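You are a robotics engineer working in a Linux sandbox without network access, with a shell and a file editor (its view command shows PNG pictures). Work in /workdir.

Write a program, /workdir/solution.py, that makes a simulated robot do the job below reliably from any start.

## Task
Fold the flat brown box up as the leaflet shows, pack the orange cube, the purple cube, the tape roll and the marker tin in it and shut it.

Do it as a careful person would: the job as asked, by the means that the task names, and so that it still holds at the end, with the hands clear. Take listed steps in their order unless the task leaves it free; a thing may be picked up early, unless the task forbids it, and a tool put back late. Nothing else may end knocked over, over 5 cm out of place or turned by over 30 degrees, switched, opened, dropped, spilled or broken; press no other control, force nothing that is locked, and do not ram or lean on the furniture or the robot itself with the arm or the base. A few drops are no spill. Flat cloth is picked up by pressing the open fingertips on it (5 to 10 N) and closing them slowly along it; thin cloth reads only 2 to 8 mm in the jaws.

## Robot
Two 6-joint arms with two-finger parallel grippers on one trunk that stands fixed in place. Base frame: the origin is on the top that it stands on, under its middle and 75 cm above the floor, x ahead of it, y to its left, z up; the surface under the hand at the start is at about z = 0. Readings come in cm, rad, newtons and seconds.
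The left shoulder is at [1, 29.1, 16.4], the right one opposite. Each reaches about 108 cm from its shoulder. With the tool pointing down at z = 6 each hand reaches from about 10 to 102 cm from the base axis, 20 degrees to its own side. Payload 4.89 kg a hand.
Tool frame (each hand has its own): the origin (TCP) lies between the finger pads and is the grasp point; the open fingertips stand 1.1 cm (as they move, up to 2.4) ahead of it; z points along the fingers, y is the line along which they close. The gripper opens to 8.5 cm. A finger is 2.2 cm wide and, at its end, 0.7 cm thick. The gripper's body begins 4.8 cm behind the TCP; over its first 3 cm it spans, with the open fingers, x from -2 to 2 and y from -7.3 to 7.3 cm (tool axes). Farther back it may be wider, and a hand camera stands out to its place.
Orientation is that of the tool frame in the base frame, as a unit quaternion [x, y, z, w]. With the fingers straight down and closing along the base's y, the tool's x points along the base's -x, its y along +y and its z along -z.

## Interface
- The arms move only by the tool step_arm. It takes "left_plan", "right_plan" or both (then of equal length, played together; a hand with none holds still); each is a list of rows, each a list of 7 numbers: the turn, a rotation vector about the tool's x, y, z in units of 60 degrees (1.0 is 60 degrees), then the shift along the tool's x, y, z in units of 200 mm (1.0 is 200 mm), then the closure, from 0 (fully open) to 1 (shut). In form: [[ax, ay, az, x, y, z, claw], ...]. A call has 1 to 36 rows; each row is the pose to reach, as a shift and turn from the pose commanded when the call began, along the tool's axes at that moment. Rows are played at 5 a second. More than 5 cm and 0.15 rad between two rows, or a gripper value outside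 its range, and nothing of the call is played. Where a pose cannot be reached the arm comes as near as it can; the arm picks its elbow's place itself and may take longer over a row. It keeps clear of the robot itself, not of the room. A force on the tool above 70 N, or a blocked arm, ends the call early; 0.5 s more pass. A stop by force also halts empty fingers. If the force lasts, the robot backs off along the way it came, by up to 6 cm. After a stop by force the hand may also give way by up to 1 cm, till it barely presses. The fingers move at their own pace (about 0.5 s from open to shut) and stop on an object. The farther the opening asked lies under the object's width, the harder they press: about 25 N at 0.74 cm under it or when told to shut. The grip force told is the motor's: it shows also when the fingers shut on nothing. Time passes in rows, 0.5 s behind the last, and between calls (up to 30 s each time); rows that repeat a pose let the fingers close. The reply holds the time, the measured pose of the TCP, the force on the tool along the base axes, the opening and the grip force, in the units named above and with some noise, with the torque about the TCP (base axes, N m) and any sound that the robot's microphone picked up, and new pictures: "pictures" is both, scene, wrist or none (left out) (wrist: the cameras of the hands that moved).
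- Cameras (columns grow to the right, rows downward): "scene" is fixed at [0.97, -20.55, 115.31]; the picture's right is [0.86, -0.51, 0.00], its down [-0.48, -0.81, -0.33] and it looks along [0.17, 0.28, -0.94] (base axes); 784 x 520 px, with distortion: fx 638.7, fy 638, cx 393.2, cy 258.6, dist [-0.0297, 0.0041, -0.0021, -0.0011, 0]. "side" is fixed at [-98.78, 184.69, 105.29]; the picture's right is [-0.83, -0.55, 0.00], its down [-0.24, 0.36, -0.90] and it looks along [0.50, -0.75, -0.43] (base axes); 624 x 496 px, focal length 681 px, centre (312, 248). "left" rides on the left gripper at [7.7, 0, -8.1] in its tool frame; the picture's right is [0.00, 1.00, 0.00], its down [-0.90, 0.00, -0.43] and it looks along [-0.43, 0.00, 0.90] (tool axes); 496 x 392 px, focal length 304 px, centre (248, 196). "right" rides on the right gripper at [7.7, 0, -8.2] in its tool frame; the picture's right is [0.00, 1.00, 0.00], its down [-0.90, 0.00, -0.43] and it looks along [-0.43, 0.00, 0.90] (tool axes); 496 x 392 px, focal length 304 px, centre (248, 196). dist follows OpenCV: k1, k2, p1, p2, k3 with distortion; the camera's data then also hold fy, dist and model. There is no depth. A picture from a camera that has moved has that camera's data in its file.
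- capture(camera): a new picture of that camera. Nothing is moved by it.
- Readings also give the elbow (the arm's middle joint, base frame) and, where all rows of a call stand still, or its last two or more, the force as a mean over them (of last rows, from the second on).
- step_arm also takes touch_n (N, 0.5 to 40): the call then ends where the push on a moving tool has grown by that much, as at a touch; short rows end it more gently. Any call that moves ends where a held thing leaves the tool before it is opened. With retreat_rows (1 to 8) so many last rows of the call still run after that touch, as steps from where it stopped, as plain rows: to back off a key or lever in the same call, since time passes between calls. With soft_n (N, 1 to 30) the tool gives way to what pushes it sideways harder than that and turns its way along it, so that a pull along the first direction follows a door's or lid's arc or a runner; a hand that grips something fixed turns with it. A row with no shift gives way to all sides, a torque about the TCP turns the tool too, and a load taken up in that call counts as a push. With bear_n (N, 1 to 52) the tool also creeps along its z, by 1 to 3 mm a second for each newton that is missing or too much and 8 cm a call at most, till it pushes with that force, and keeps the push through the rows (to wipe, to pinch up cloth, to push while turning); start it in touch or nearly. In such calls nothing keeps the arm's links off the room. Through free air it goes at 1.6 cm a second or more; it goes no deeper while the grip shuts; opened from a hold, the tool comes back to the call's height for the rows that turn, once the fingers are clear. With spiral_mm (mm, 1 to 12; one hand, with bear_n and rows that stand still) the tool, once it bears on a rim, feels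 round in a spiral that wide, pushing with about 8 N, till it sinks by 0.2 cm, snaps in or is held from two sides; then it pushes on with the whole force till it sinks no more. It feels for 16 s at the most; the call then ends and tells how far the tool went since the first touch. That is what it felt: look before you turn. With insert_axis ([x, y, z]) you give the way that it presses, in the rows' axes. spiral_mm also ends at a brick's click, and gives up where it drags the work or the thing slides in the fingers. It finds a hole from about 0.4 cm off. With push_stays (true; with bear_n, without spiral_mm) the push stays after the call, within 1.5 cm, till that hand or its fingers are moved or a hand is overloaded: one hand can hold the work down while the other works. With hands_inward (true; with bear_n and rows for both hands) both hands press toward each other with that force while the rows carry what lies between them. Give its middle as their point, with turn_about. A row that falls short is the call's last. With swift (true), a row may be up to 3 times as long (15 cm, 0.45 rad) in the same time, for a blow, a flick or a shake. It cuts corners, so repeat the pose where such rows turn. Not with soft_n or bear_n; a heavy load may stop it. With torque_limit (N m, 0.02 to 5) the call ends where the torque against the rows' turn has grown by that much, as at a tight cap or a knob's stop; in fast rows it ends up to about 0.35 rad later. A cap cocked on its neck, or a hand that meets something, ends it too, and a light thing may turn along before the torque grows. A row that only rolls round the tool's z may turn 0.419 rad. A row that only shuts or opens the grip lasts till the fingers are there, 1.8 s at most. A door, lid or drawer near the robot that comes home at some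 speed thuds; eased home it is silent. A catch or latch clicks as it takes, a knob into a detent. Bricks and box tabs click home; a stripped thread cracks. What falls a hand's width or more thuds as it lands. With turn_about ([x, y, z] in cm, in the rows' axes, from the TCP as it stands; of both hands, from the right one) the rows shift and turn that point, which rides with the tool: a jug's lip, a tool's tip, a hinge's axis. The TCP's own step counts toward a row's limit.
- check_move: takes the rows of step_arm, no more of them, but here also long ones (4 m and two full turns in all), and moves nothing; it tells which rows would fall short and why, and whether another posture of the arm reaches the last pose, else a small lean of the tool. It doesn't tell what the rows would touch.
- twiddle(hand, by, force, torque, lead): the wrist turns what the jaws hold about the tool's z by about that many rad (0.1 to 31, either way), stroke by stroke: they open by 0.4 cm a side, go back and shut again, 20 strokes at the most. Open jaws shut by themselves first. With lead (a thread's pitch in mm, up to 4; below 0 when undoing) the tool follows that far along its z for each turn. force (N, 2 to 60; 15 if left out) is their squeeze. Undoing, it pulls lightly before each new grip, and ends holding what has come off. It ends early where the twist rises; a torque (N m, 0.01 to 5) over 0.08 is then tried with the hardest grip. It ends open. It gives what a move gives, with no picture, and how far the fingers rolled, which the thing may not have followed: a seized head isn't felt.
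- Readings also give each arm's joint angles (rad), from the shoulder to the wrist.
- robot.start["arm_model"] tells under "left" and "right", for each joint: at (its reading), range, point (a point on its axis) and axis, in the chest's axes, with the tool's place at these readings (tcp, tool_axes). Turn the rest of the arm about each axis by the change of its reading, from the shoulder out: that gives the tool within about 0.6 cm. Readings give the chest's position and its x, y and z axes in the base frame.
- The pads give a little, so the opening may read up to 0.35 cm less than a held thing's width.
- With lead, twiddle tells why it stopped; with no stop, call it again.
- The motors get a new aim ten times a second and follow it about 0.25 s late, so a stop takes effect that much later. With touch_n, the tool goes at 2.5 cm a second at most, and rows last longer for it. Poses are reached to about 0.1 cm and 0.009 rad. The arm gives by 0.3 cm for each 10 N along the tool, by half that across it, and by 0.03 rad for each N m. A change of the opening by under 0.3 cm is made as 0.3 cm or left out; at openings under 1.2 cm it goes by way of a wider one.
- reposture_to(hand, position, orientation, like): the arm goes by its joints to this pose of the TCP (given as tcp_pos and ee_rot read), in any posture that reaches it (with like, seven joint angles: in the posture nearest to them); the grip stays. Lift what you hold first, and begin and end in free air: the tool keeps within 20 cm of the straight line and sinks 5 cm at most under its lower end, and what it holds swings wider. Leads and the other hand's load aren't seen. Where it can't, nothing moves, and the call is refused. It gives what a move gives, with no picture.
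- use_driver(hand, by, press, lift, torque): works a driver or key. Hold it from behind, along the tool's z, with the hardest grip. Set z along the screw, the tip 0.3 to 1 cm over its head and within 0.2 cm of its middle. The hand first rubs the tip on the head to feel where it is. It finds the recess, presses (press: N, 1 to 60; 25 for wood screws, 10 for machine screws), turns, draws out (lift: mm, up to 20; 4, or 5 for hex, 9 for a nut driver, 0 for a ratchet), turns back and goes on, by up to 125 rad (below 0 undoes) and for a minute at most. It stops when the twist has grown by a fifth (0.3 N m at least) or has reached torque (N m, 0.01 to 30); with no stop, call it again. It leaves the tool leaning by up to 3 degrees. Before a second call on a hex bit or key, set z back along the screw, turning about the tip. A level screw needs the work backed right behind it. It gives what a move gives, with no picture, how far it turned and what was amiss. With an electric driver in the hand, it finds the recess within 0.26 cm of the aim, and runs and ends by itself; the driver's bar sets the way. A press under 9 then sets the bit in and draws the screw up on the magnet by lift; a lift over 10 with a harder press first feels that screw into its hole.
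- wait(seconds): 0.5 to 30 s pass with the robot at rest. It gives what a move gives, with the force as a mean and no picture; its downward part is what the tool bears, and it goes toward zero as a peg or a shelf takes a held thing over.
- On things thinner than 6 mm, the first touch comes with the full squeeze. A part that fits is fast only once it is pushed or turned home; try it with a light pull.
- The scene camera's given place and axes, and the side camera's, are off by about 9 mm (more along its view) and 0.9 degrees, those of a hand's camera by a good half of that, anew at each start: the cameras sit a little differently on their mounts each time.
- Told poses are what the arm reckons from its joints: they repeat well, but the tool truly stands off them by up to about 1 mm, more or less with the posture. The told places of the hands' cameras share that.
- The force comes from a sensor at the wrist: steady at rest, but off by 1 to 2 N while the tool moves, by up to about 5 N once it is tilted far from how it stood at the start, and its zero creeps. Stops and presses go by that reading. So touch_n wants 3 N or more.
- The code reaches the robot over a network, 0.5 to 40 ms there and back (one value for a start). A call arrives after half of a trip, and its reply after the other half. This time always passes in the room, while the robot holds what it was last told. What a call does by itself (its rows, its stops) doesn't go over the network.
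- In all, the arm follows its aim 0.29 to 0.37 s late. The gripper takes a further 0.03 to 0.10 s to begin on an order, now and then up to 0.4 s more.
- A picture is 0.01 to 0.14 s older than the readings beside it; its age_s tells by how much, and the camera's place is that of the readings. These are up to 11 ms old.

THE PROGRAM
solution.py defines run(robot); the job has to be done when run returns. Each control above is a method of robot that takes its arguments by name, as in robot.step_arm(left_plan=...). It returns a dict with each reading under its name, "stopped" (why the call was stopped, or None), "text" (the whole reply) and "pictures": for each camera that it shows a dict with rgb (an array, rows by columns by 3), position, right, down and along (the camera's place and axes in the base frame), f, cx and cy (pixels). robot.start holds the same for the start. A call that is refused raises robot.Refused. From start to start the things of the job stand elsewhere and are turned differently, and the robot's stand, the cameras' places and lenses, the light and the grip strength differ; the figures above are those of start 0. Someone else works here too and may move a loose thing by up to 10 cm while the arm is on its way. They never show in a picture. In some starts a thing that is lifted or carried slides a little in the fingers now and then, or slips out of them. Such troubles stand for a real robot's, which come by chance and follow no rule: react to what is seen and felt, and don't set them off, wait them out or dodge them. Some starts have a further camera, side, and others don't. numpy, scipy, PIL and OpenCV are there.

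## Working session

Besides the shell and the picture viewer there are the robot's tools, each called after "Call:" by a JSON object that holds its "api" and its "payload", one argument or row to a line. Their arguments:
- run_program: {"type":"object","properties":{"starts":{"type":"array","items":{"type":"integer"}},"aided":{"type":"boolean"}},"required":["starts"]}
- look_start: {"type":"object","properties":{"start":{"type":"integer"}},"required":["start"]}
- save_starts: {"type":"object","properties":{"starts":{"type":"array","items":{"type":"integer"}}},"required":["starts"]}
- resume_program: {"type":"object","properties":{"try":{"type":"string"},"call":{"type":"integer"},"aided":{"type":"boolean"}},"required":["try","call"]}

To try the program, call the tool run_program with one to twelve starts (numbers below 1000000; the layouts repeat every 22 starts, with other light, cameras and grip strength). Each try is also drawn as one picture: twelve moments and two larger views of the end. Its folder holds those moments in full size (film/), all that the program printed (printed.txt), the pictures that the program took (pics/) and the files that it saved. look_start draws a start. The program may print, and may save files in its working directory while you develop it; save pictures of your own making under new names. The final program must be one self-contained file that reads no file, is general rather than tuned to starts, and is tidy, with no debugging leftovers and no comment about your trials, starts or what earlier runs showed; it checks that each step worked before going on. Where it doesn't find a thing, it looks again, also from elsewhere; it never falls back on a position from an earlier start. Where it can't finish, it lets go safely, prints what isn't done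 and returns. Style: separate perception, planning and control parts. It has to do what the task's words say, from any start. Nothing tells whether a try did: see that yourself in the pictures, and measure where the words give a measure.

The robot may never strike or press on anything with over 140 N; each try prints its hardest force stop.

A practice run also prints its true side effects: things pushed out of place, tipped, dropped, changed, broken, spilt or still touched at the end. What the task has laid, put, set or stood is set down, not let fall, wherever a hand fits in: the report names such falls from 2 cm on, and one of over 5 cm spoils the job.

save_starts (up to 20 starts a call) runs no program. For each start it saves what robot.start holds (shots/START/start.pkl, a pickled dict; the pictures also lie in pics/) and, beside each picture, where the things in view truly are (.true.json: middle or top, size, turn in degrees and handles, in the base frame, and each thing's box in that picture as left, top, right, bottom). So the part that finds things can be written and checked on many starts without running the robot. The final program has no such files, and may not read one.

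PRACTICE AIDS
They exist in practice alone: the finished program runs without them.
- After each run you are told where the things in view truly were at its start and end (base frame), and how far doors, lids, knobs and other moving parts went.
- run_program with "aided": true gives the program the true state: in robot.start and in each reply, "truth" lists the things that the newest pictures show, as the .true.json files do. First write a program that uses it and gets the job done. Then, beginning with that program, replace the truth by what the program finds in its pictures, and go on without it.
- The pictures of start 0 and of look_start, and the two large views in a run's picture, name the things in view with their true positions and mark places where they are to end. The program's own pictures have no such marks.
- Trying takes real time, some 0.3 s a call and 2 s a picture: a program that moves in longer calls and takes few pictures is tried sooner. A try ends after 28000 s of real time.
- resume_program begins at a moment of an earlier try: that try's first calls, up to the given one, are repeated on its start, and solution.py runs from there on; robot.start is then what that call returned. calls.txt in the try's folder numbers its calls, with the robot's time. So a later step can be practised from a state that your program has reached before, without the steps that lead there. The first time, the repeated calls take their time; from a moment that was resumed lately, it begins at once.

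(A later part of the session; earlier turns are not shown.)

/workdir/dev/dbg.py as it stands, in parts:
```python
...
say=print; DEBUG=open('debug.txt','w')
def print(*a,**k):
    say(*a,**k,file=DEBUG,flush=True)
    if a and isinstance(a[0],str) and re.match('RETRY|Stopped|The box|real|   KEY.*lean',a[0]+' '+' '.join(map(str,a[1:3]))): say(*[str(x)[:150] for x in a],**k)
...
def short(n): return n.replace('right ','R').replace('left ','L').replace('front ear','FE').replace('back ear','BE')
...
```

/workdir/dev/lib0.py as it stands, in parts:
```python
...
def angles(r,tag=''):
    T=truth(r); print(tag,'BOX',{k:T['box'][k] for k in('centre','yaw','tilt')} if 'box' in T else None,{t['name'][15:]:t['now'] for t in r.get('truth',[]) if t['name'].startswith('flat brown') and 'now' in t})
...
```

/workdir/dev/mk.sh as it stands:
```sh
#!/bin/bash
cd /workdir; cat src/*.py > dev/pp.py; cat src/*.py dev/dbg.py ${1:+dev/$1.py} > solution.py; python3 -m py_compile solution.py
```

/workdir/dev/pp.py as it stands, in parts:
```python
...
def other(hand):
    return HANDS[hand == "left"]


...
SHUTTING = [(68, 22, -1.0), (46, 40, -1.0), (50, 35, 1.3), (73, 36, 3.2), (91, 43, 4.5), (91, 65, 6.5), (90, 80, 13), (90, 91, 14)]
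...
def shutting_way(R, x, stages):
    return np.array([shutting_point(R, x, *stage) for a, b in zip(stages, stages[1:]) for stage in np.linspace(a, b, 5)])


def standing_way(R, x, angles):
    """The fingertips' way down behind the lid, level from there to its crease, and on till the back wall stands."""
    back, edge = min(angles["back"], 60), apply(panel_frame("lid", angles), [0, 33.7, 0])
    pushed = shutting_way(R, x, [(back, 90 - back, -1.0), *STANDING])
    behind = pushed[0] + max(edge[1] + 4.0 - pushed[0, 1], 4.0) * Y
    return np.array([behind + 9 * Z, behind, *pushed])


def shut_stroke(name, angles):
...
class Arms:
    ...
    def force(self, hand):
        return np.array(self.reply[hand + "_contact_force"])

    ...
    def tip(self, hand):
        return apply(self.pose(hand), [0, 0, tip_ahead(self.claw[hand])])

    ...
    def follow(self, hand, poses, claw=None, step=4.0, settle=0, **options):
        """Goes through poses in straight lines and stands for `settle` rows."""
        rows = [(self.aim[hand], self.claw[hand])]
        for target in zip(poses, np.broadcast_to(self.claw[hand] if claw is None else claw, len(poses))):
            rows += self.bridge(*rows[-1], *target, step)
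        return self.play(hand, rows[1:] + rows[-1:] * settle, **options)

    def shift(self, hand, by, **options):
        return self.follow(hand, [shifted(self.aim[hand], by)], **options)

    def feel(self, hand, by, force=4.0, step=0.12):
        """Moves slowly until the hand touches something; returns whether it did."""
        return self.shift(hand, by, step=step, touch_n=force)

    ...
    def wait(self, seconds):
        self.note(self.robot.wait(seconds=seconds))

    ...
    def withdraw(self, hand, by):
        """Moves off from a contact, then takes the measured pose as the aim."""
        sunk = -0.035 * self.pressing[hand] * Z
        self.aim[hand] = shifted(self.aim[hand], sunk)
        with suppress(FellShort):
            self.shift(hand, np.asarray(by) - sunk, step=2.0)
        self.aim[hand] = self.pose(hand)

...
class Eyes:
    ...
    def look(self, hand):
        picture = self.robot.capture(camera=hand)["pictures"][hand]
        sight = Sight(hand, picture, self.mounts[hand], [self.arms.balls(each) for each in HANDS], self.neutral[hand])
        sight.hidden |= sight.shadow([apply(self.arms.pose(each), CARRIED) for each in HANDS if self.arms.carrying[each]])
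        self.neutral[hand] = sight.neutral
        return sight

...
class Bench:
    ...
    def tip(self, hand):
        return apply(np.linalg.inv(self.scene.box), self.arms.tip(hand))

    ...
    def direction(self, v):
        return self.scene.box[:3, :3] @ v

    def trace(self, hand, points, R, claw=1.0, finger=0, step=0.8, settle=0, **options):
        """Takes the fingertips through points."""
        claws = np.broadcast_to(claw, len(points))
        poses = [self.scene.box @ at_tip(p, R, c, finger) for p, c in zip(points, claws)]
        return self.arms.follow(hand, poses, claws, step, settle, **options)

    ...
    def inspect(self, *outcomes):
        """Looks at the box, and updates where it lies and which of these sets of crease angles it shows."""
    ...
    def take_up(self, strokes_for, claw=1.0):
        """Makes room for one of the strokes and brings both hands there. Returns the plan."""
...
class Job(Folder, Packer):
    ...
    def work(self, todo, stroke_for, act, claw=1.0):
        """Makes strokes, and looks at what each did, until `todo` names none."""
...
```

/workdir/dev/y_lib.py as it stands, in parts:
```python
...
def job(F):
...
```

```bash
cd /workdir && cat > dev/t_shut4.py <<'EOF'
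def state(job,h,tag):
    job.eyes.look(h); arms=job.arms
    print(tag,round(arms.reply['time_s']),job.tip(h).round(2),(job.scene.box[:3,:3].T@arms.force(h)).round(1),arms.reply.get('heard'),{t['name'][15:]:t.get('now') for t in arms.robot.last['truth'] if t['name'][15:] in('lid','back wall','lid flap','left lid wing','right lid wing','left back ear','right back ear')})
def go(job):
    arms=job.arms
    job.inspect({'back':job.scene.angles['back'],'lid':job.scene.angles['lid']})
    plan=job.take_up(lambda:[shut_stroke('shut',job.scene.angles)])
    hand, x, R = plan.hand, plan.offset, plan.work[0][:3, :3]
    arms.follow(other(hand), [job.scene.box @ plan.helps[0][1]], step=1.5)
    job.trace(hand, standing_way(R, x, job.scene.angles), R, touch_n=15.0)
    arms.wait(5.0)
    job.trace(hand, shutting_way(R, x, SHUTTING), R, touch_n=15.0)
    arms.feel(hand, -0.9 * Z, 5.0); state(job,hand,'pressed')
    for k in range(3):
        arms.shift(hand,job.direction(-0.25*Y),step=0.1,settle=2); state(job,hand,'drag')
    arms.wait(6.0); state(job,hand,'held')
    arms.withdraw(hand,7*Z)
    for k in range(6):
        state(job,hand,'watch'); arms.wait(5.0)
    arms.withdraw(other(hand), job.direction([0, -2, 7]))
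    for k in range(4):
        state(job,hand,'watch2'); arms.wait(10.0)
    say('done')
EOF
python3 dev/res.py 086_start8 84 t_shut4 && bash dev/mk.sh state
```

```text
resume at call 462 confirm_box
```

Call:
{"api": "resume_program", "payload": {
  "try": "086_start8",
  "call": 462,
  "aided": true
}}

```text
start 8: the program ran to its end; ended at 1234 s after 45 calls; force stops 0; side effects: parcel lid is still touched; picture: runs/101_start8/film.png
truly, at the start (base frame, cm): flat brown box middle [10.9, 21.5, 0.2], turned -23.0 degrees; orange cube middle [1.5, -16.3, 2.1], turned 23.0 degrees; flat brown box inside top [11.0, 21.6, 0.3], turned -23.0 degrees; purple cube middle [10.6, -13.7, 2.1], turned 11.0 degrees; marker tin middle [13.5, -23.8, 1.9], turned 16.0 degrees; test lamp switch middle [41.7, -41.1, 3.0], turned to 7.0 degrees (shut -7.0, open 7.0); violet test lamp middle [43.6, -38.6, 4.2], turned 142.0 degrees; tracker power switch middle [44.5, -55.0, 5.1], turned to -7.0 degrees (shut -7.0, open 7.0); flat box leaflet middle [47.3, 18.7, 13.3], turned -84.0 degrees; log key middle [44.5, -60.0, 4.8], slid to -0.0 (shut 0.0, open 0.5); blue marker box middle [66.5, -47.0, 3.4], turned -102.0 degrees; mailer box lid middle [74.0, 5.3, 7.5], turned to -0.0 degrees (shut 0.0, open 125.0); large mailer box middle [77.2, 5.2, 4.1], turned -91.0 degrees
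truly, at the end (base frame, cm): flat brown box middle [28.8, -11.8, 0.2], turned 15.0 degrees; orange cube middle [26.2, -16.4, 2.0], turned 44.0 degrees; flat brown box inside top [28.8, -11.7, 0.3], turned 15.0 degrees; purple cube middle [33.5, -14.6, 2.0], turned 59.0 degrees; flat brown box lid flap middle [30.7, -19.0, 10.1], turned to 103.2 degrees (shut 90.0, open 0.0); flat brown box wall top middle [31.2, -21.1, 5.2], turned to 89.8 degrees (shut 90.0, open 0.0); flat brown box lid middle [28.4, -10.3, 8.6], turned to 73.0 degrees (shut 90.0, open 0.0); flat brown box front wall middle [31.3, -21.4, 2.7], turned to 89.4 degrees (shut 90.0, open 0.0); flat brown box inner wall middle [31.2, -20.7, 2.7], turned to 89.4 degrees (shut 90.0, open 0.0); flat brown box right lid wing middle [37.4, -9.0, 6.9], turned to 87.5 degrees (shut 90.0, open 0.0); flat brown box left lid wing middle [20.0, -13.6, 6.9], turned to 87.5 degrees (shut 90.0, open 0.0); flat brown box right side middle [38.0, -9.5, 2.7], turned to 89.4 degrees (shut 90.0, open 0.0); flat brown box left side middle [19.7, -14.2, 2.7], turned to 89.4 degrees (shut 90.0, open 0.0); violet test lamp middle [43.6, -38.6, 4.2], turned 142.0 degrees; goods tray middle [7.6, -20.3, 0.7], turned 16.0 degrees; flat box leaflet middle [47.3, 18.7, 13.3], turned -84.0 degrees
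truly, parts that move: test lamp switch turns from -7 (shut) to 7 (open) degrees: 7 at the start, 7 to 7 on the way, 7 at the end; tracker power switch turns from -7 (shut) to 7 (open) degrees: -7 at the start, -7 to -7 on the way, -7 at the end; log key slides from 0 (shut) to 5 (open) mm: -0 at the start, -0 to -0 on the way, -0 at the end; mailer box lid turns from 0 (shut) to 125 (open) degrees: -0 at the start, -0 to -0 on the way, -0 at the end; flat brown box wall top turns from 90 (shut) to 0 (open) degrees: 90.1 at the start, 89.8 to 90.1 on the way, 89.8 at the end; flat brown box front wall turns from 90 (shut) to 0 (open) degrees: 89.4 at the start, 89.4 to 89.4 on the way, 89.4 at the end; flat brown box inner wall turns from 90 (shut) to 0 (open) degrees: 89.1 at the start, 89.1 to 89.4 on the way, 89.4 at the end; flat brown box lid flap turns from 90 (shut) to 0 (open) degrees: 104.2 at the start, 103.2 to 104.2 on the way, 103.2 at the end
done
real 184.66080379486084
```

```bash
cd /workdir && cat runs/101_start8/debug.txt
```

```text
   view left 0.78 0
   fit 1.0 0.92 134.5 {'back': 24, 'lid': 31}
     = find_box True call 465 log 0 ([28.9, -11.8], 15)
      T find_box LBE=84.0 Lside=89.2 RBE=84.2 Rside=89.3 Rwing=87.3 err=(0.0, -0.1, 0, 0) flap=104.2 front=89.4 inner=89.1 rim=90.1
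plan shut left 1.5 0.9 off 2 z [-0.2 -0.2 -0.9] t 1098
   confirm 0.91 0.84 85.0 0.11 0.0
      T confirm_box Lwing=87.1 err=(-0.0, -0.0, 0, 0) lid=29.8
pressed 1143 [ 1.51 -5.08  5.08] [-0.9 -1.6  2.6] None {'lid flap': 103.3, 'lid': 92.0, 'right lid wing': 87.9, 'left lid wing': 87.9}
drag 1144 [ 1.49 -5.33  5.11] [-1.  -0.6  1.4] None {'lid flap': 103.3, 'lid': 92.0, 'right lid wing': 87.9, 'left lid wing': 87.9}
drag 1146 [ 1.51 -5.58  5.07] [-1.5 -0.7  2.6] None {'lid flap': 103.3, 'lid': 92.0, 'right lid wing': 87.9, 'left lid wing': 87.9}
drag 1148 [ 1.47 -5.79  5.07] [ 0.1 -0.4  2.2] None {'lid flap': 103.3, 'lid': 92.0, 'right lid wing': 87.9, 'left lid wing': 87.9}
held 1155 [ 1.52 -5.87  5.11] [-0.5 -1.   1. ] None {'lid flap': 103.3, 'lid': 92.0, 'right lid wing': 87.9, 'left lid wing': 87.9}
watch 1156 [ 1.51 -5.82 11.98] [ 0.2 -1.4 -0.2] None {'lid flap': 103.3, 'lid': 92.0, 'right lid wing': 87.9, 'left lid wing': 87.9}
watch 1162 [ 1.51 -5.83 11.99] [-0.  -1.2  0. ] None {'lid flap': 103.3, 'lid': 92.0, 'right lid wing': 87.8, 'left lid wing': 87.8}
watch 1168 [ 1.51 -5.83 12.  ] [ 0.1 -1.4  0. ] None {'lid flap': 103.2, 'lid': 73.1, 'right lid wing': 87.5, 'left lid wing': 87.5}
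watch 1173 [ 1.51 -5.83 11.99] [-0.  -1.3  0.2] None {'lid flap': 103.2, 'lid': 73.1, 'right lid wing': 87.5, 'left lid wing': 87.5}
watch 1179 [ 1.51 -5.83 11.99] [ 0.1 -1.5 -0.1] None {'lid flap': 103.2, 'lid': 73.1, 'right lid wing': 87.5, 'left lid wing': 87.5}
watch 1184 [ 1.51 -5.83 11.99] [ 0.2 -1.6 -0.2] None {'lid flap': 103.2, 'lid': 73.1, 'right lid wing': 87.5, 'left lid wing': 87.5}
watch2 1191 [ 1.51 -5.82 11.99] [ 0.1 -1.6  0. ] None {'lid flap': 103.2, 'lid': 73.1, 'right lid wing': 87.5, 'left lid wing': 87.5}
watch2 1202 [ 1.51 -5.83 11.99] [ 0.3 -1.5 -0.2] None {'lid flap': 103.2, 'lid': 73.1, 'right lid wing': 87.5, 'left lid wing': 87.5}
watch2 1213 [ 1.51 -5.83 11.99] [ 0.3 -1.5 -0.1] None {'lid flap': 103.2, 'lid': 73.1, 'right lid wing': 87.5, 'left lid wing': 87.5}
watch2 1223 [ 1.51 -5.83 11.99] [ 0.3 -1.4  0. ] None {'lid flap': 103.2, 'lid': 73.1, 'right lid wing': 87.5, 'left lid wing': 87.5}
real 184.66080379486084
```

```bash
cd /workdir && ls runs | tail -30 | tr '\n' ' '; for r in 088_start8 089_start8 091_start8 098_start8 099_start8; do echo "== $r"; cat runs/$r/debug.txt | cut -c1-200 | tail -32; done
```

```text
086_start3 086_start6 086_start8 086_start9 087_start8 088_start8 089_start8 090_start8 091_start8 092_start8 093_start20 093_start21 093_start23 093_start26 093_start27 093_start29 093_start32 093_start34 093_start36 093_start38 093_start39 093_start41 094_start8 095_start8 096_start8 097_start8 098_start8 099_start8 100_start39 101_start8 == 088_start8
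   push [2.1 7.8 8.5] F [-0.8  0.6  0.3] w 0.0 call 474
      T push LBE=91.9 back=78.3 err=(0.0, 0.6, 1, 0) lid=58.0
   push [2.2 4.8 8. ] F [-0.4 -0.1  0.7] w 0.0 call 476
      T push LBE=89.2 RBE=89.2 back=84.6 err=(-0.0, 0.5, 1, 0) lid=70.1
   push [ 2.2 -5.3  5.6] F [-0.7 -0.5  0.9] w 0.0 call 478
      T push back=89.4 err=(-0.0, 0.5, 1, 0) lid=90.4
   shut [ 2.2 -5.3  5.6] F [-0.8 -1.   0.9] w 0.0 call 480
      T shut err=(-0.0, 0.5, 1, 0)
   view left 0.77 0
   fit 1.0 0.87 96.5 {'back': 47, 'lid': 41}
     = find_box True call 485 log 8 ([28.9, -12.4], 15)
      T find_box err=(-0.0, -0.2, 1, 0) lid=42.5
plan shut left 1.7 1.5 off 2 z [-0.  -0.2 -1. ] t 1141
   confirm 1.0 0.9 116.0 0.21 0.1
      T confirm_box err=(-0.0, 0.0, 0, 0)
   push [ 2.  14.1  5.5] F [-0.7 -0.8  0.6] w 0.0 call 492
      T push LBE=86.2 RBE=86.2 back=47.7 err=(-0.0, 0.0, 0, 0) lid=52.8
   push [ 2.  11.6  7.9] F [-0.4 -0.8 -0.2] w 0.0 call 494
      T push back=64.1 err=(-0.0, 0.1, 0, 0) lid=50.9
   push [2.  7.9 8.4] F [-0.3 -0.   0.4] w 0.0 call 496
      T push LBE=88.8 RBE=88.8 back=78.9 err=(-0.0, 0.5, 0, 0) lid=58.4
   push [2.  5.  7.9] F [-1.4 -0.6  0.9] w 0.0 call 498
      T push back=84.7 err=(-0.0, 0.5, 0, 0) lid=70.6
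   push [ 2.  -5.2  5.4] F [-0.5 -0.5  1.1] w 0.0 call 500
      T push back=90.2 err=(-0.0, 0.5, 0, 0) lid=90.4
   shut [ 2.  -5.2  5.4] F [-0.4 -0.9  1.1] w 0.0 call 502
      T shut err=(-0.0, 0.5, 0, 0)
   view left 0.78 0
   fit 1.0 0.95 90.0 {'back': 89, 'lid': 90}
     = find_box True call 507 log 17 ([29.0, -12.7], 14)
      T find_box err=(0.0, -0.1, 0, 0)
real 95.09207606315613
== 089_start8
plan shut left 1.7 1.5 off 2 z [-0.  -0.2 -1. ] t 1094
   confirm 1.0 0.88 114.5 0.21 0.3
      T confirm_box LFE=89.6 Lside=89.2 Rside=89.3 Rwing=87.3 err=(-0.1, -0.0, 0, 0) flap=104.2 front=89.4 inner=89.1 lid=29.8 rim=90.1
   push [ 2.1 14.   5.5] F [-1.  -0.4  1.4] w 0.0 call 470
      T push LBE=85.5 Lwing=87.1 RBE=85.6 back=42.2 err=(-0.0, 0.5, 1, 0) lid=57.8
   push [ 2.1 11.5  7.9] F [-0.2 -0.5 -0.3] w 0.0 call 472
      T push LBE=87.4 RBE=87.4 back=60.7 err=(-0.0, 0.5, 1, 0) lid=53.8
   push [2.1 7.7 8.6] F [-0.9  0.9  0.5] w 0.0 call 474
      T push LBE=92.0 back=78.5 err=(-0.0, 0.5, 1, 0) lid=58.0
   push [2.1 4.9 8. ] F [-0.7 -0.3  0.7] w 0.0 call 476
      T push LBE=89.2 RBE=89.2 back=84.5 err=(-0.0, 0.5, 1, 0) lid=69.7
   push [ 2.2 -5.2  5.6] F [-0.4 -1.   1.4] w 0.0 call 478
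      T push back=89.4 err=(-0.0, 0.5, 1, 0) lid=90.3
deep [ 2.22 -5.21  5.51] [-0.2 -1.4  1.5] None {'lid flap': 103.3, 'lid': 90.7, 'back wall': 89.4}
deep [ 2.19 -5.21  5.4 ] [-0.3 -1.3  1.8] None {'lid flap': 103.3, 'lid': 91.2, 'back wall': 89.4}
deep [ 2.2  -5.23  5.25] [-0.2 -1.7  1.6] None {'lid flap': 103.3, 'lid': 91.8, 'back wall': 89.5}
deep [ 2.2  -5.22  5.17] [-0.6 -1.6  1.2] None {'lid flap': 103.3, 'lid': 92.1, 'back wall': 89.5}
deep [ 2.2  -5.23  5.03] [-0.8 -1.3  1.5] None {'lid flap': 103.3, 'lid': 92.8, 'back wall': 89.5}
deep [ 2.22 -5.27  4.98] [-1.3 -0.5  2.9] None {'lid flap': 103.3, 'lid': 92.8, 'back wall': 89.5}
deep [ 2.23 -5.27  4.97] [-1.2 -0.5  4.8] None {'lid flap': 103.3, 'lid': 92.8, 'back wall': 89.5}
deep [ 2.22 -5.28  4.96] [0.  1.2 7. ] None {'lid flap': 103.3, 'lid': 92.7, 'back wall': 89.7}
deep [ 2.22 -5.29  4.94] [-2.4  0.7 11.5] None {'lid flap': 103.3, 'lid': 92.5, 'back wall': 89.8}
   shut [ 2.2 -5.3  4.9] F [-2.1  1.3 11.5] w 0.0 call 497
      T shut err=(-0.0, 0.5, 1, 0) lid=92.5
   view left 0.77 0
   fit 1.0 0.96 88.0 {'back': 87, 'lid': 90}
     = find_box True call 502 log 17 ([28.9, -12.4], 14)
      T find_box err=(0.0, -0.2, 0, 0)
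real 59.958061933517456
== 091_start8
look 7 {'name': 'tape roll', 'centre': [13.4, 13.8, 1.0], 'size': [5.2, 4.9, 1.9], 'yaw': -52.0, 'tilt': 0, 'foot_top_z': [0.0, 1.9]} [[ 1.    0.    0.   18.68]
 [ 0.    1.    0.   26.84]
 [ 0.    0.    1.    0.  ]
 [ 0.    0.    0.    1.  ]]
plan shut left 1.5 1.3 off -2 z [-0.  -0.2 -1. ] t 1154
   confirm 0.43 0.78 123.0 0.08 0.8
     = confirm_box False call 497 log 9 ([28.8, -11.9], 14)
      T confirm_box Lside=89.2 RFE=89.6 Rside=89.3 Rwing=87.2 err=(0.6, 0.5, -8, 0) flap=104.1 front=89.4 inner=89.2 lid=29.4 rim=90.0
   view left 0.78 0
   fit 1.0 0.96 131.5 {}
     = find_box True call 499 log 10 ([28.4, -12.7], 22)
      T find_box LBE=83.8 err=(-0.1, -0.1, 0, 0)
plan shut left 1.5 1.3 off -2 z [-0.  -0.2 -1. ] t 1163
   confirm 1.0 0.95 127.5 0.17 0.1
      T confirm_box Lwing=87.0 err=(-0.2, 0.0, 0, 0)
   push [-2.  14.1  4.6] F [-0.4  1.   3.1] w 0.0 call 506
      T push LBE=85.6 RBE=85.7 back=43.1 err=(-0.1, 0.2, 0, 0) lid=71.0
   push [-2.  12.   6.7] F [-0.5 -0.1 -1. ] w 0.0 call 508
      T push LBE=87.6 RBE=87.6 back=63.2 err=(-0.1, 0.2, 0, 0) lid=55.4
   push [-2.   8.7  7.5] F [-0.4  0.5  0.3] w 0.0 call 510
      T push back=80.5 err=(-0.1, 0.2, 0, 0) lid=59.3
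   push [-2.1  5.4  7.7] F [-1.1 -0.2  0.3] w 0.0 call 512
      T push LBE=89.2 RBE=89.2 back=84.9 err=(-0.1, 0.2, 0, 0) lid=71.6
   push [-2.  -5.1  5.5] F [-0.9 -1.   1.3] w 0.0 call 514
      T push back=89.8 err=(-0.1, 0.1, 0, 0) lid=90.4
   shut [-2.  -5.1  5. ] F [-0.8 -1.4  0.9] w 0.0 call 517
      T shut err=(-0.1, 0.1, 0, 0) lid=92.4
   view left 0.78 0
   fit 1.0 0.95 90.5 {'back': 89, 'lid': 90}
     = find_box True call 522 log 19 ([28.5, -12.9], 22)
      T find_box err=(0.0, -0.2, 0, 0)
real 100.26862096786499
== 098_start8
   view left 0.78 0
   fit 1.0 0.92 132.5 {'back': 24, 'lid': 31}
     = find_box True call 465 log 0 ([28.8, -11.8], 15)
      T find_box LBE=84.0 Lside=89.2 RBE=84.2 Rside=89.3 Rwing=87.3 err=(0.0, -0.1, 0, 0) flap=104.2 front=89.4 inner=89.1 rim=90.1
plan shut left 1.5 0.9 off 2 z [-0.2 -0.2 -0.9] t 1098
   confirm 0.96 0.86 79.0 0.13 0.0
      T confirm_box Lwing=87.1 err=(-0.0, -0.0, 0, 0) lid=29.8
   push [ 1.7 11.2  4.1] F [-0.7  1.5  1. ] w 0.0 call 473
      T push LBE=89.4 RBE=89.4 back=86.7 err=(-0.1, 0.2, 1, 0) lid=43.1
   push [ 1.8 14.5  2.6] F [-0.1 -1.5  1. ] w 0.0 call 475
      T push LBE=86.8 RBE=86.8 back=53.6 err=(-0.1, 0.1, 1, 0)
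   push [ 1.8 14.5  5.1] F [-0.4 -1.3 -0.2] w 0.0 call 477
      T push err=(-0.1, 0.1, 1, 0)
   push [ 1.5 11.6  8. ] F [-0.2 -0.6 -0.1] w 0.0 call 479
      T push back=66.0 err=(-0.1, 0.1, 1, 0) lid=48.1
   push [1.3 7.9 8.5] F [-0.   0.2  0.9] w 0.0 call 481
      T push LBE=88.9 RBE=88.9 back=80.0 err=(-0.1, 0.1, 1, 0) lid=59.0
   push [1.3 4.9 7.9] F [-0.5 -0.8  1.1] w 0.0 call 483
      T push back=84.9 err=(-0.1, 0.1, 1, 0) lid=71.6
   push [ 1.3 -5.2  5.6] F [-0.  -0.9  1.6] w 0.0 call 485
      T push back=90.2 err=(-0.1, 0.1, 1, 0) lid=90.1
   shut [ 1.3 -5.2  5.1] F [-0.9 -1.5  2.4] w 0.0 call 488
      T shut RFE=89.6 err=(-0.1, 0.1, 1, 0) lid=92.0
   view left 0.77 0
   fit 1.0 0.97 113.5 {'back': 84, 'lid': 70}
     = find_box True call 493 log 11 ([28.8, -11.9], 15)
      T find_box err=(-0.1, -0.1, 1, 0) lid=69.7
real 105.10036659240723
== 099_start8
      T push LBE=89.3 RBE=89.3 back=85.6 err=(-0.0, 0.3, 1, 0) lid=43.3
   push [ 1.9 14.6  2.5] F [ 0.  -1.6  0.9] w 0.0 call 475
      T push LBE=86.7 RBE=86.8 back=52.8 err=(0.0, 0.2, 1, 0)
   push [ 1.9 14.6  5. ] F [-0.8 -1.5 -0.4] w 0.0 call 477
      T push err=(0.0, 0.2, 1, 0)
   push [ 1.5 11.6  7.9] F [ 0.1 -0.3  0.1] w 0.0 call 479
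      T push back=65.6 err=(0.0, 0.2, 1, 0) lid=48.5
   push [1.4 8.  8.4] F [-0.4  0.2  0.9] w 0.0 call 481
      T push LBE=88.8 RBE=88.9 back=79.8 err=(0.0, 0.2, 1, 0) lid=58.8
   push [1.4 4.9 7.9] F [-0.5 -0.6  1.4] w 0.0 call 483
      T push back=85.0 err=(0.0, 0.2, 1, 0) lid=71.9
   push [ 1.5 -5.1  5.5] F [-0.3 -1.7  1.9] w 0.0 call 485
      T push back=90.2 err=(0.0, 0.2, 1, 0) lid=90.4
   shut [ 1.5 -5.1  5.1] F [-0.6 -1.2  2.5] w 0.0 call 488
      T shut RFE=89.6 err=(0.0, 0.2, 1, 0) lid=92.1
up left [ 1.48 -5.1   5.39] [-0.2 -1.2  0.9] None {'lid flap': 103.3, 'lid': 91.8, 'right lid wing': 87.9, 'left lid wing': 87.9, 'back wall': 89.5}
up left [ 1.49 -5.11  5.59] [ 0.  -1.7  0.2] None {'lid flap': 103.3, 'lid': 91.8, 'right lid wing': 87.9, 'left lid wing': 87.9, 'back wall': 89.1}
up left [ 1.49 -5.1   5.89] [ 0.  -1.6  0.1] None {'lid flap': 103.3, 'lid': 91.8, 'right lid wing': 87.9, 'left lid wing': 87.9, 'back wall': 88.6}
up left [ 1.47 -5.11  6.19] [ 0.2 -1.5  0.2] None {'lid flap': 103.3, 'lid': 91.8, 'right lid wing': 87.8, 'left lid wing': 87.8, 'back wall': 88.2}
up left [ 1.46 -5.1   9.  ] [ 0.  -1.6  0.2] None {'lid flap': 103.2, 'lid': 80.5, 'right lid wing': 87.7, 'left lid wing': 87.7, 'back wall': 86.3}
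up left [ 1.42 -5.12 11.79] [-0.2 -1.4  0.3] None {'lid flap': 103.2, 'lid': 72.9, 'right lid wing': 87.5, 'left lid wing': 87.5, 'back wall': 85.1}
up right [  1.98 -11.47   2.84] [-0.5  1.1 -0.9] None {'lid flap': 103.2, 'lid': 72.9, 'right lid wing': 87.5, 'left lid wing': 87.5, 'back wall': 85.1}
up right [  1.89 -11.5    3.06] [-0.3  1.2 -0.9] None {'lid flap': 103.2, 'lid': 72.9, 'right lid wing': 87.5, 'left lid wing': 87.5, 'back wall': 85.1}
up right [  1.95 -11.58   3.37] [-0.6  1.1 -1.4] None {'lid flap': 103.2, 'lid': 72.9, 'right lid wing': 87.5, 'left lid wing': 87.5}
up right [  1.91 -11.67   3.64] [-0.1  0.9 -1. ] None {'lid flap': 103.2, 'lid': 72.9, 'right lid wing': 87.5, 'left lid wing': 87.5}
up right [  1.91 -12.5    6.45] [-0.6  1.  -1.4] None {'lid flap': 103.2, 'lid': 72.9, 'right lid wing': 87.5, 'left lid wing': 87.5}
up right [  1.94 -13.3    9.23] [-0.2  1.1 -1.1] None {'lid flap': 103.2, 'lid': 72.9, 'right lid wing': 87.5, 'left lid wing': 87.5, 'back wall': 85.1}
   view left 0.77 0
   fit 1.0 0.97 114.0 {'back': 84, 'lid': 70}
     = find_box True call 515 log 23 ([28.8, -12.0], 14)
      T find_box err=(-0.0, -0.1, 0, 0) lid=70.1
real 132.6508252620697
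```

```bash
cd /workdir && for r in 093_start20 093_start38 093_start39 086_start9 086_start11 100_start39; do echo "== $r"; grep -n "plan shut" runs/$r/debug.txt | head -3; tail -22 runs/$r/debug.txt | grep -E "T |watch" | cut -c1-220; done
```

```text
== 093_start20
245:plan shut left 1.4 1.2 off 2 z [-0.  -0.2 -1. ] t 991
      T confirm_box err=(0.0, 0.2, 1, 0)
      T push back=53.2 err=(0.0, 0.2, 1, 0) lid=44.2
      T push LBE=88.0 RBE=88.0 back=68.8 err=(0.0, 0.2, 1, 0) lid=40.4
      T push back=85.3 err=(0.0, 0.2, 1, 0) lid=49.3
      T push RBE=90.0 Rwing=87.2 back=90.5 err=(0.0, 0.2, 1, 0) lid=64.2
      T push Lwing=87.8 err=(0.0, 0.2, 1, 0) lid=90.0
      T shut err=(0.0, 0.2, 1, 0) lid=91.9
      T find_box err=(0.1, 0.1, 0, 0)
== 093_start38
273:plan shut right 1.5 1.3 off 2 z [-0.  -0.2 -1. ] t 1071
      T find_box err=(0.0, 0.1, 1, 0)
      T confirm_box err=(0.1, -0.1, 1, 0)
      T push back=53.3 err=(0.1, 0.0, 1, 0) lid=44.9
      T push LBE=88.1 RBE=88.3 back=70.3 err=(0.1, 0.1, 1, 0) lid=40.3
      T push Rwing=86.2 back=85.2 err=(0.1, 0.1, 1, 0) lid=50.6
      T push RBE=90.0 back=90.5 err=(0.1, 0.1, 1, 0) lid=64.4
      T push Lwing=87.8 Rwing=87.9 err=(0.1, 0.1, 1, 0) lid=89.9
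      T shut err=(0.1, 0.1, 1, 0) lid=91.9
      T find_box err=(0.0, 0.1, 0, 0)
== 093_start39
254:plan shut left 1.5 1.3 off 2 z [-0.  -0.2 -1. ] t 1074
      T find_box back=40.3 err=(0.1, 0.1, 0, 0) lid=19.4
      T confirm_box err=(0.1, 0.2, 0, 0)
      T push back=53.5 err=(0.1, 0.2, 0, 0) lid=44.3
      T push LBE=88.0 RBE=88.1 back=68.9 err=(0.1, 0.2, 0, 0) lid=40.6
      T push back=85.7 err=(0.1, 0.2, 0, 0) lid=49.4
      T push RBE=90.0 Rwing=87.4 back=90.5 err=(0.1, 0.2, 0, 0) lid=64.8
      T push Lwing=87.8 err=(0.1, 0.2, 0, 0) lid=90.2
      T shut err=(0.1, 0.2, 0, 0) lid=91.8
      T find_box err=(0.1, -0.1, 0, 0)
== 086_start9
275:plan shut right 1.7 1.1 off -2 z [-0.2 -0.2 -0.9] t 1111
      T confirm_box err=(0.1, 0.0, 0, 0)
      T find_box err=(-0.0, 0.2, 0, 0) lid=20.2
      T confirm_box err=(0.1, 0.2, 0, 0)
      T shut Lwing=87.8 err=(0.1, 0.2, 0, 0) lid=90.7
      T find_box err=(0.1, 0.1, 0, 0)
== 086_start11
250:plan shut left 1.8 1.6 off 2 z [-0.  -0.2 -1. ] t 981
      T confirm_box err=(-0.1, -0.1, 0, 0)
      T find_box err=(-0.0, -0.1, 0, 0)
      T confirm_box err=(-0.0, 0.0, 0, 0)
      T shut Lwing=87.9 err=(0.0, 0.5, 0, 0) lid=90.8
      T find_box err=(0.0, -0.1, 0, 0)
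== 100_start39
watch 1130 {'lid flap': (103.3, 2.5), 'lid': (91.8, 4.8), 'right lid wing': (87.9, 2.8)}
watch 1139 {'lid flap': (103.3, 2.5), 'lid': (91.8, 4.8), 'right lid wing': (87.9, 2.8)}
watch 1148 {'lid flap': (103.3, 2.5), 'lid': (91.8, 4.8), 'right lid wing': (87.9, 2.8)}
watch 1156 {'lid flap': (103.3, 2.5), 'lid': (91.8, 4.8), 'right lid wing': (87.9, 2.8)}
watch 1165 {'lid flap': (103.3, 2.5), 'lid': (91.8, 4.8), 'right lid wing': (87.9, 2.8)}
watch 1173 {'lid flap': (103.3, 2.5), 'lid': (91.8, 4.8), 'right lid wing': (87.9, 2.8)}
watch 1182 {'lid flap': (103.3, 2.5), 'lid': (91.8, 4.8), 'right lid wing': (87.9, 2.8)}
watch 1190 {'lid flap': (103.3, 2.5), 'lid': (91.8, 4.8), 'right lid wing': (87.9, 2.8)}
```

```bash
cd /workdir && cat > dev/t_state.py <<'EOF'
def state(job,h,tag):
    arms=job.arms; d={}
    for cam in ('scene',h,other(h)):
        r=arms.robot.capture(camera=cam)
        d.update({short(t['name'][15:]):t.get('now') for t in r.get('truth') or [] if t['name'][15:] in('lid','back wall','left lid wing','right lid wing','left back ear','right back ear')})
        if 'back wall' in d and 'lid' in d: break
    print(tag,round(arms.reply['time_s']),job.tip(h).round(2),(job.scene.box[:3,:3].T@arms.force(h)).round(1),arms.reply.get('heard'),dict(sorted(d.items())))
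EOF
cat dev/t_state.py > dev/t_shut4.py; cat >> dev/t_shut4.py <<'EOF'
def go(job):
    arms=job.arms
    job.inspect({'back':job.scene.angles['back'],'lid':job.scene.angles['lid']})
    plan=job.take_up(lambda:[shut_stroke('shut',job.scene.angles)])
    hand, x, R = plan.hand, plan.offset, plan.work[0][:3, :3]
    arms.follow(other(hand), [job.scene.box @ plan.helps[0][1]], step=1.5)
    job.trace(hand, standing_way(R, x, job.scene.angles), R, touch_n=15.0, settle=2); state(job,hand,'stood')
    for k in range(6):
        arms.shift(hand,job.direction(-0.15*Y),step=0.1,settle=3); state(job,hand,'more')
        if (job.scene.box[:3,:3].T@arms.force(hand))[1]>6: break
    for k in range(3):
        arms.wait(10.0); state(job,hand,'hold')
    for points in np.split(shutting_way(R, x, SHUTTING), [5, 10, 15, 20, 25]):
        job.trace(hand, points, R, touch_n=15.0, settle=2); state(job,hand,'push')
    arms.feel(hand, -0.9 * Z, 5.0); state(job,hand,'pressed')
    arms.wait(6.0); state(job,hand,'held')
    arms.withdraw(hand,7*Z)
    for k in range(6):
        state(job,hand,'watch'); arms.wait(5.0)
    say('done')
EOF
python3 dev/res.py 086_start8 84 t_shut4 && bash dev/mk.sh state
```

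```text
resume at call 462 confirm_box
```

Call:
{"api": "resume_program", "payload": {
  "try": "086_start8",
  "call": 462,
  "aided": true
}}

```text
start 8: the program ran to its end; ended at 1224 s after 64 calls; force stops 0; side effects: parcel front is still touched; parcel lid is still touched; picture: runs/102_start8/film.png
truly, at the start (base frame, cm): flat brown box middle [10.9, 21.5, 0.2], turned -23.0 degrees; orange cube middle [1.5, -16.3, 2.1], turned 23.0 degrees; flat brown box inside top [11.0, 21.6, 0.3], turned -23.0 degrees; purple cube middle [10.6, -13.7, 2.1], turned 11.0 degrees; marker tin middle [13.5, -23.8, 1.9], turned 16.0 degrees; test lamp switch middle [41.7, -41.1, 3.0], turned to 7.0 degrees (shut -7.0, open 7.0); violet test lamp middle [43.6, -38.6, 4.2], turned 142.0 degrees; tracker power switch middle [44.5, -55.0, 5.1], turned to -7.0 degrees (shut -7.0, open 7.0); flat box leaflet middle [47.3, 18.7, 13.3], turned -84.0 degrees; log key middle [44.5, -60.0, 4.8], slid to -0.0 (shut 0.0, open 0.5); blue marker box middle [66.5, -47.0, 3.4], turned -102.0 degrees; mailer box lid middle [74.0, 5.3, 7.5], turned to -0.0 degrees (shut 0.0, open 125.0); large mailer box middle [77.2, 5.2, 4.1], turned -91.0 degrees
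truly, at the end (base frame, cm): flat brown box middle [28.8, -11.8, 0.2], turned 15.0 degrees; orange cube middle [26.2, -16.4, 2.0], turned 44.0 degrees; flat brown box inside top [28.8, -11.7, 0.3], turned 15.0 degrees; purple cube middle [33.5, -14.6, 2.0], turned 59.0 degrees; tape roll middle [24.4, -9.1, 1.3], turned 13.0 degrees; marker tin middle [31.5, -7.4, 1.8], turned -90.0 degrees; flat brown box wall top middle [31.2, -21.1, 5.2], turned to 89.6 degrees (shut 90.0, open 0.0); flat brown box front wall middle [31.3, -21.4, 2.7], turned to 89.4 degrees (shut 90.0, open 0.0); flat brown box inner wall middle [31.2, -20.7, 2.7], turned to 89.5 degrees (shut 90.0, open 0.0); flat brown box lid flap middle [30.7, -18.9, 10.3], turned to 103.2 degrees (shut 90.0, open 0.0); flat brown box lid middle [28.4, -10.2, 8.8], turned to 72.3 degrees (shut 90.0, open 0.0); flat brown box right lid wing middle [37.4, -9.0, 7.1], turned to 87.5 degrees (shut 90.0, open 0.0); flat brown box left lid wing middle [19.9, -13.6, 7.1], turned to 87.5 degrees (shut 90.0, open 0.0); flat brown box right side middle [37.9, -9.4, 2.7], turned to 89.4 degrees (shut 90.0, open 0.0); flat brown box left side middle [19.7, -14.2, 2.7], turned to 89.4 degrees (shut 90.0, open 0.0); violet test lamp middle [43.6, -38.6, 4.2], turned 142.0 degrees
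truly, parts that move: test lamp switch turns from -7 (shut) to 7 (open) degrees: 7 at the start, 7 to 7 on the way, 7 at the end; tracker power switch turns from -7 (shut) to 7 (open) degrees: -7 at the start, -7 to -7 on the way, -7 at the end; log key slides from 0 (shut) to 5 (open) mm: -0 at the start, -0 to -0 on the way, -0 at the end; mailer box lid turns from 0 (shut) to 125 (open) degrees: -0 at the start, -0 to -0 on the way, -0 at the end; flat brown box wall top turns from 90 (shut) to 0 (open) degrees: 90.1 at the start, 89.6 to 90.1 on the way, 89.6 at the end; flat brown box front wall turns from 90 (shut) to 0 (open) degrees: 89.4 at the start, 89.4 to 90.5 on the way, 89.4 at the end; flat brown box inner wall turns from 90 (shut) to 0 (open) degrees: 89.1 at the start, 89.1 to 89.5 on the way, 89.5 at the end; flat brown box lid flap turns from 90 (shut) to 0 (open) degrees: 104.2 at the start, 103.2 to 104.2 on the way, 103.2 at the end
done
real 174.8833658695221
```

```bash
cd /workdir && cat runs/102_start8/debug.txt
```

```text
   view left 0.78 0
   fit 1.0 0.92 133.5 {'back': 24, 'lid': 31}
     = find_box True call 465 log 0 ([28.8, -11.8], 15)
      T find_box LBE=84.0 Lside=89.2 RBE=84.2 Rside=89.3 Rwing=87.3 err=(0.0, -0.1, 0, 0) flap=104.2 front=89.4 inner=89.1 rim=90.1
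plan shut left 1.5 0.9 off 2 z [-0.2 -0.2 -0.9] t 1098
   confirm 0.9 0.85 86.0 0.12 0.0
      T confirm_box Lwing=87.1 err=(-0.0, -0.0, 0, 0) lid=29.8
stood 1121 [ 1.81 11.08  4.07] [-0.1  1.9  0.2] None {'LBE': 89.4, 'RBE': 89.5, 'Rlid wing': 87.3, 'back wall': 87.9, 'lid': 43.0}
more 1123 [ 1.8  10.97  4.1 ] [0.3 1.9 0.4] None {'LBE': 89.6, 'RBE': 89.6, 'Rlid wing': 87.3, 'back wall': 89.4, 'lid': 43.0}
more 1124 [ 1.85 10.86  4.09] [-0.3  3.5  0.7] None {'LBE': 90.0, 'RBE': 90.0, 'Rlid wing': 87.3, 'back wall': 90.5, 'lid': 43.0}
more 1126 [ 1.83 10.75  4.08] [-0.5  4.4  1.1] None {'LBE': 90.0, 'RBE': 90.0, 'Rlid wing': 87.3, 'back wall': 90.5, 'lid': 43.0}
more 1128 [ 1.77 10.68  4.08] [-0.9  6.6  2. ] None {'LBE': 90.0, 'RBE': 90.0, 'Rlid wing': 87.3, 'back wall': 90.5, 'lid': 43.0}
hold 1139 [ 1.79 10.67  4.08] [-0.7  6.6  1.6] None {'LBE': 90.0, 'RBE': 90.0, 'Rlid wing': 87.3, 'back wall': 90.5, 'lid': 43.0}
hold 1149 [ 1.79 10.67  4.08] [-0.5  6.3  1.6] None {'LBE': 90.0, 'RBE': 90.0, 'Rlid wing': 87.3, 'back wall': 90.5, 'lid': 43.0}
hold 1160 [ 1.79 10.67  4.08] [-0.6  6.6  1.5] None {'LBE': 90.0, 'RBE': 90.0, 'Rlid wing': 87.3, 'back wall': 90.5, 'lid': 43.0}
push 1163 [ 1.86 14.45  2.64] [-0.3 -2.   1. ] None {'LBE': 86.8, 'Llid wing': 87.0, 'RBE': 86.8, 'Rlid wing': 87.3, 'back wall': 53.8, 'lid': 42.2}
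push 1165 [ 1.9  14.41  5.1 ] [ 0.1 -1.5  0.2] None {'LBE': 86.8, 'Llid wing': 87.0, 'RBE': 86.8, 'Rlid wing': 87.3, 'back wall': 53.0, 'lid': 42.2}
push 1168 [ 1.49 11.49  7.95] [-0.3 -0.5  0.4] None {'LBE': 88.0, 'Llid wing': 87.0, 'RBE': 88.0, 'Rlid wing': 87.2, 'back wall': 67.7, 'lid': 45.8}
push 1171 [1.39 7.85 8.51] [-0.  -0.5  1. ] None {'LBE': 88.9, 'Llid wing': 87.0, 'RBE': 88.9, 'Rlid wing': 87.2, 'back wall': 79.9, 'lid': 58.9}
push 1174 [1.31 4.85 8.  ] [-0.2 -1.   1. ] None {'LBE': 89.3, 'RBE': 89.3, 'Rlid wing': 87.3, 'back wall': 86.0, 'lid': 69.7}
push 1180 [ 1.36 -5.18  5.67] [-0.5 -1.5  1.5] None {'Llid wing': 87.8, 'Rlid wing': 87.8, 'back wall': 90.5, 'lid': 89.5}
pressed 1182 [ 1.36 -5.17  5.1 ] [-0.9 -1.7  2. ] None {'Llid wing': 87.9, 'Rlid wing': 87.9, 'back wall': 90.5, 'lid': 91.8}
held 1189 [ 1.36 -5.17  5.11] [-0.6 -1.9  2. ] None {'Llid wing': 87.9, 'Rlid wing': 87.9, 'back wall': 90.5, 'lid': 91.9}
watch 1190 [ 1.41 -5.17 12.05] [-0.4 -1.9 -0.7] None {'Llid wing': 87.9, 'Rlid wing': 87.9, 'back wall': 90.0, 'lid': 91.9}
watch 1196 [ 1.42 -5.18 12.05] [-0.4 -2.  -0.8] None {'Llid wing': 87.5, 'Rlid wing': 87.5, 'lid': 72.3}
watch 1202 [ 1.42 -5.18 12.05] [-0.3 -1.8 -0.5] None {'Llid wing': 87.5, 'Rlid wing': 87.5, 'lid': 72.3}
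watch 1207 [ 1.42 -5.18 12.05] [-0.2 -1.7 -0.6] None {'Llid wing': 87.5, 'Rlid wing': 87.5, 'lid': 72.3}
watch 1213 [ 1.42 -5.18 12.05] [-0.4 -1.9 -0.5] None {'Llid wing': 87.5, 'Rlid wing': 87.5, 'lid': 72.3}
watch 1218 [ 1.42 -5.18 12.05] [-0.5 -1.6 -0.5] None {'Llid wing': 87.5, 'Rlid wing': 87.5, 'lid': 72.3}
real 174.8833658695221
```

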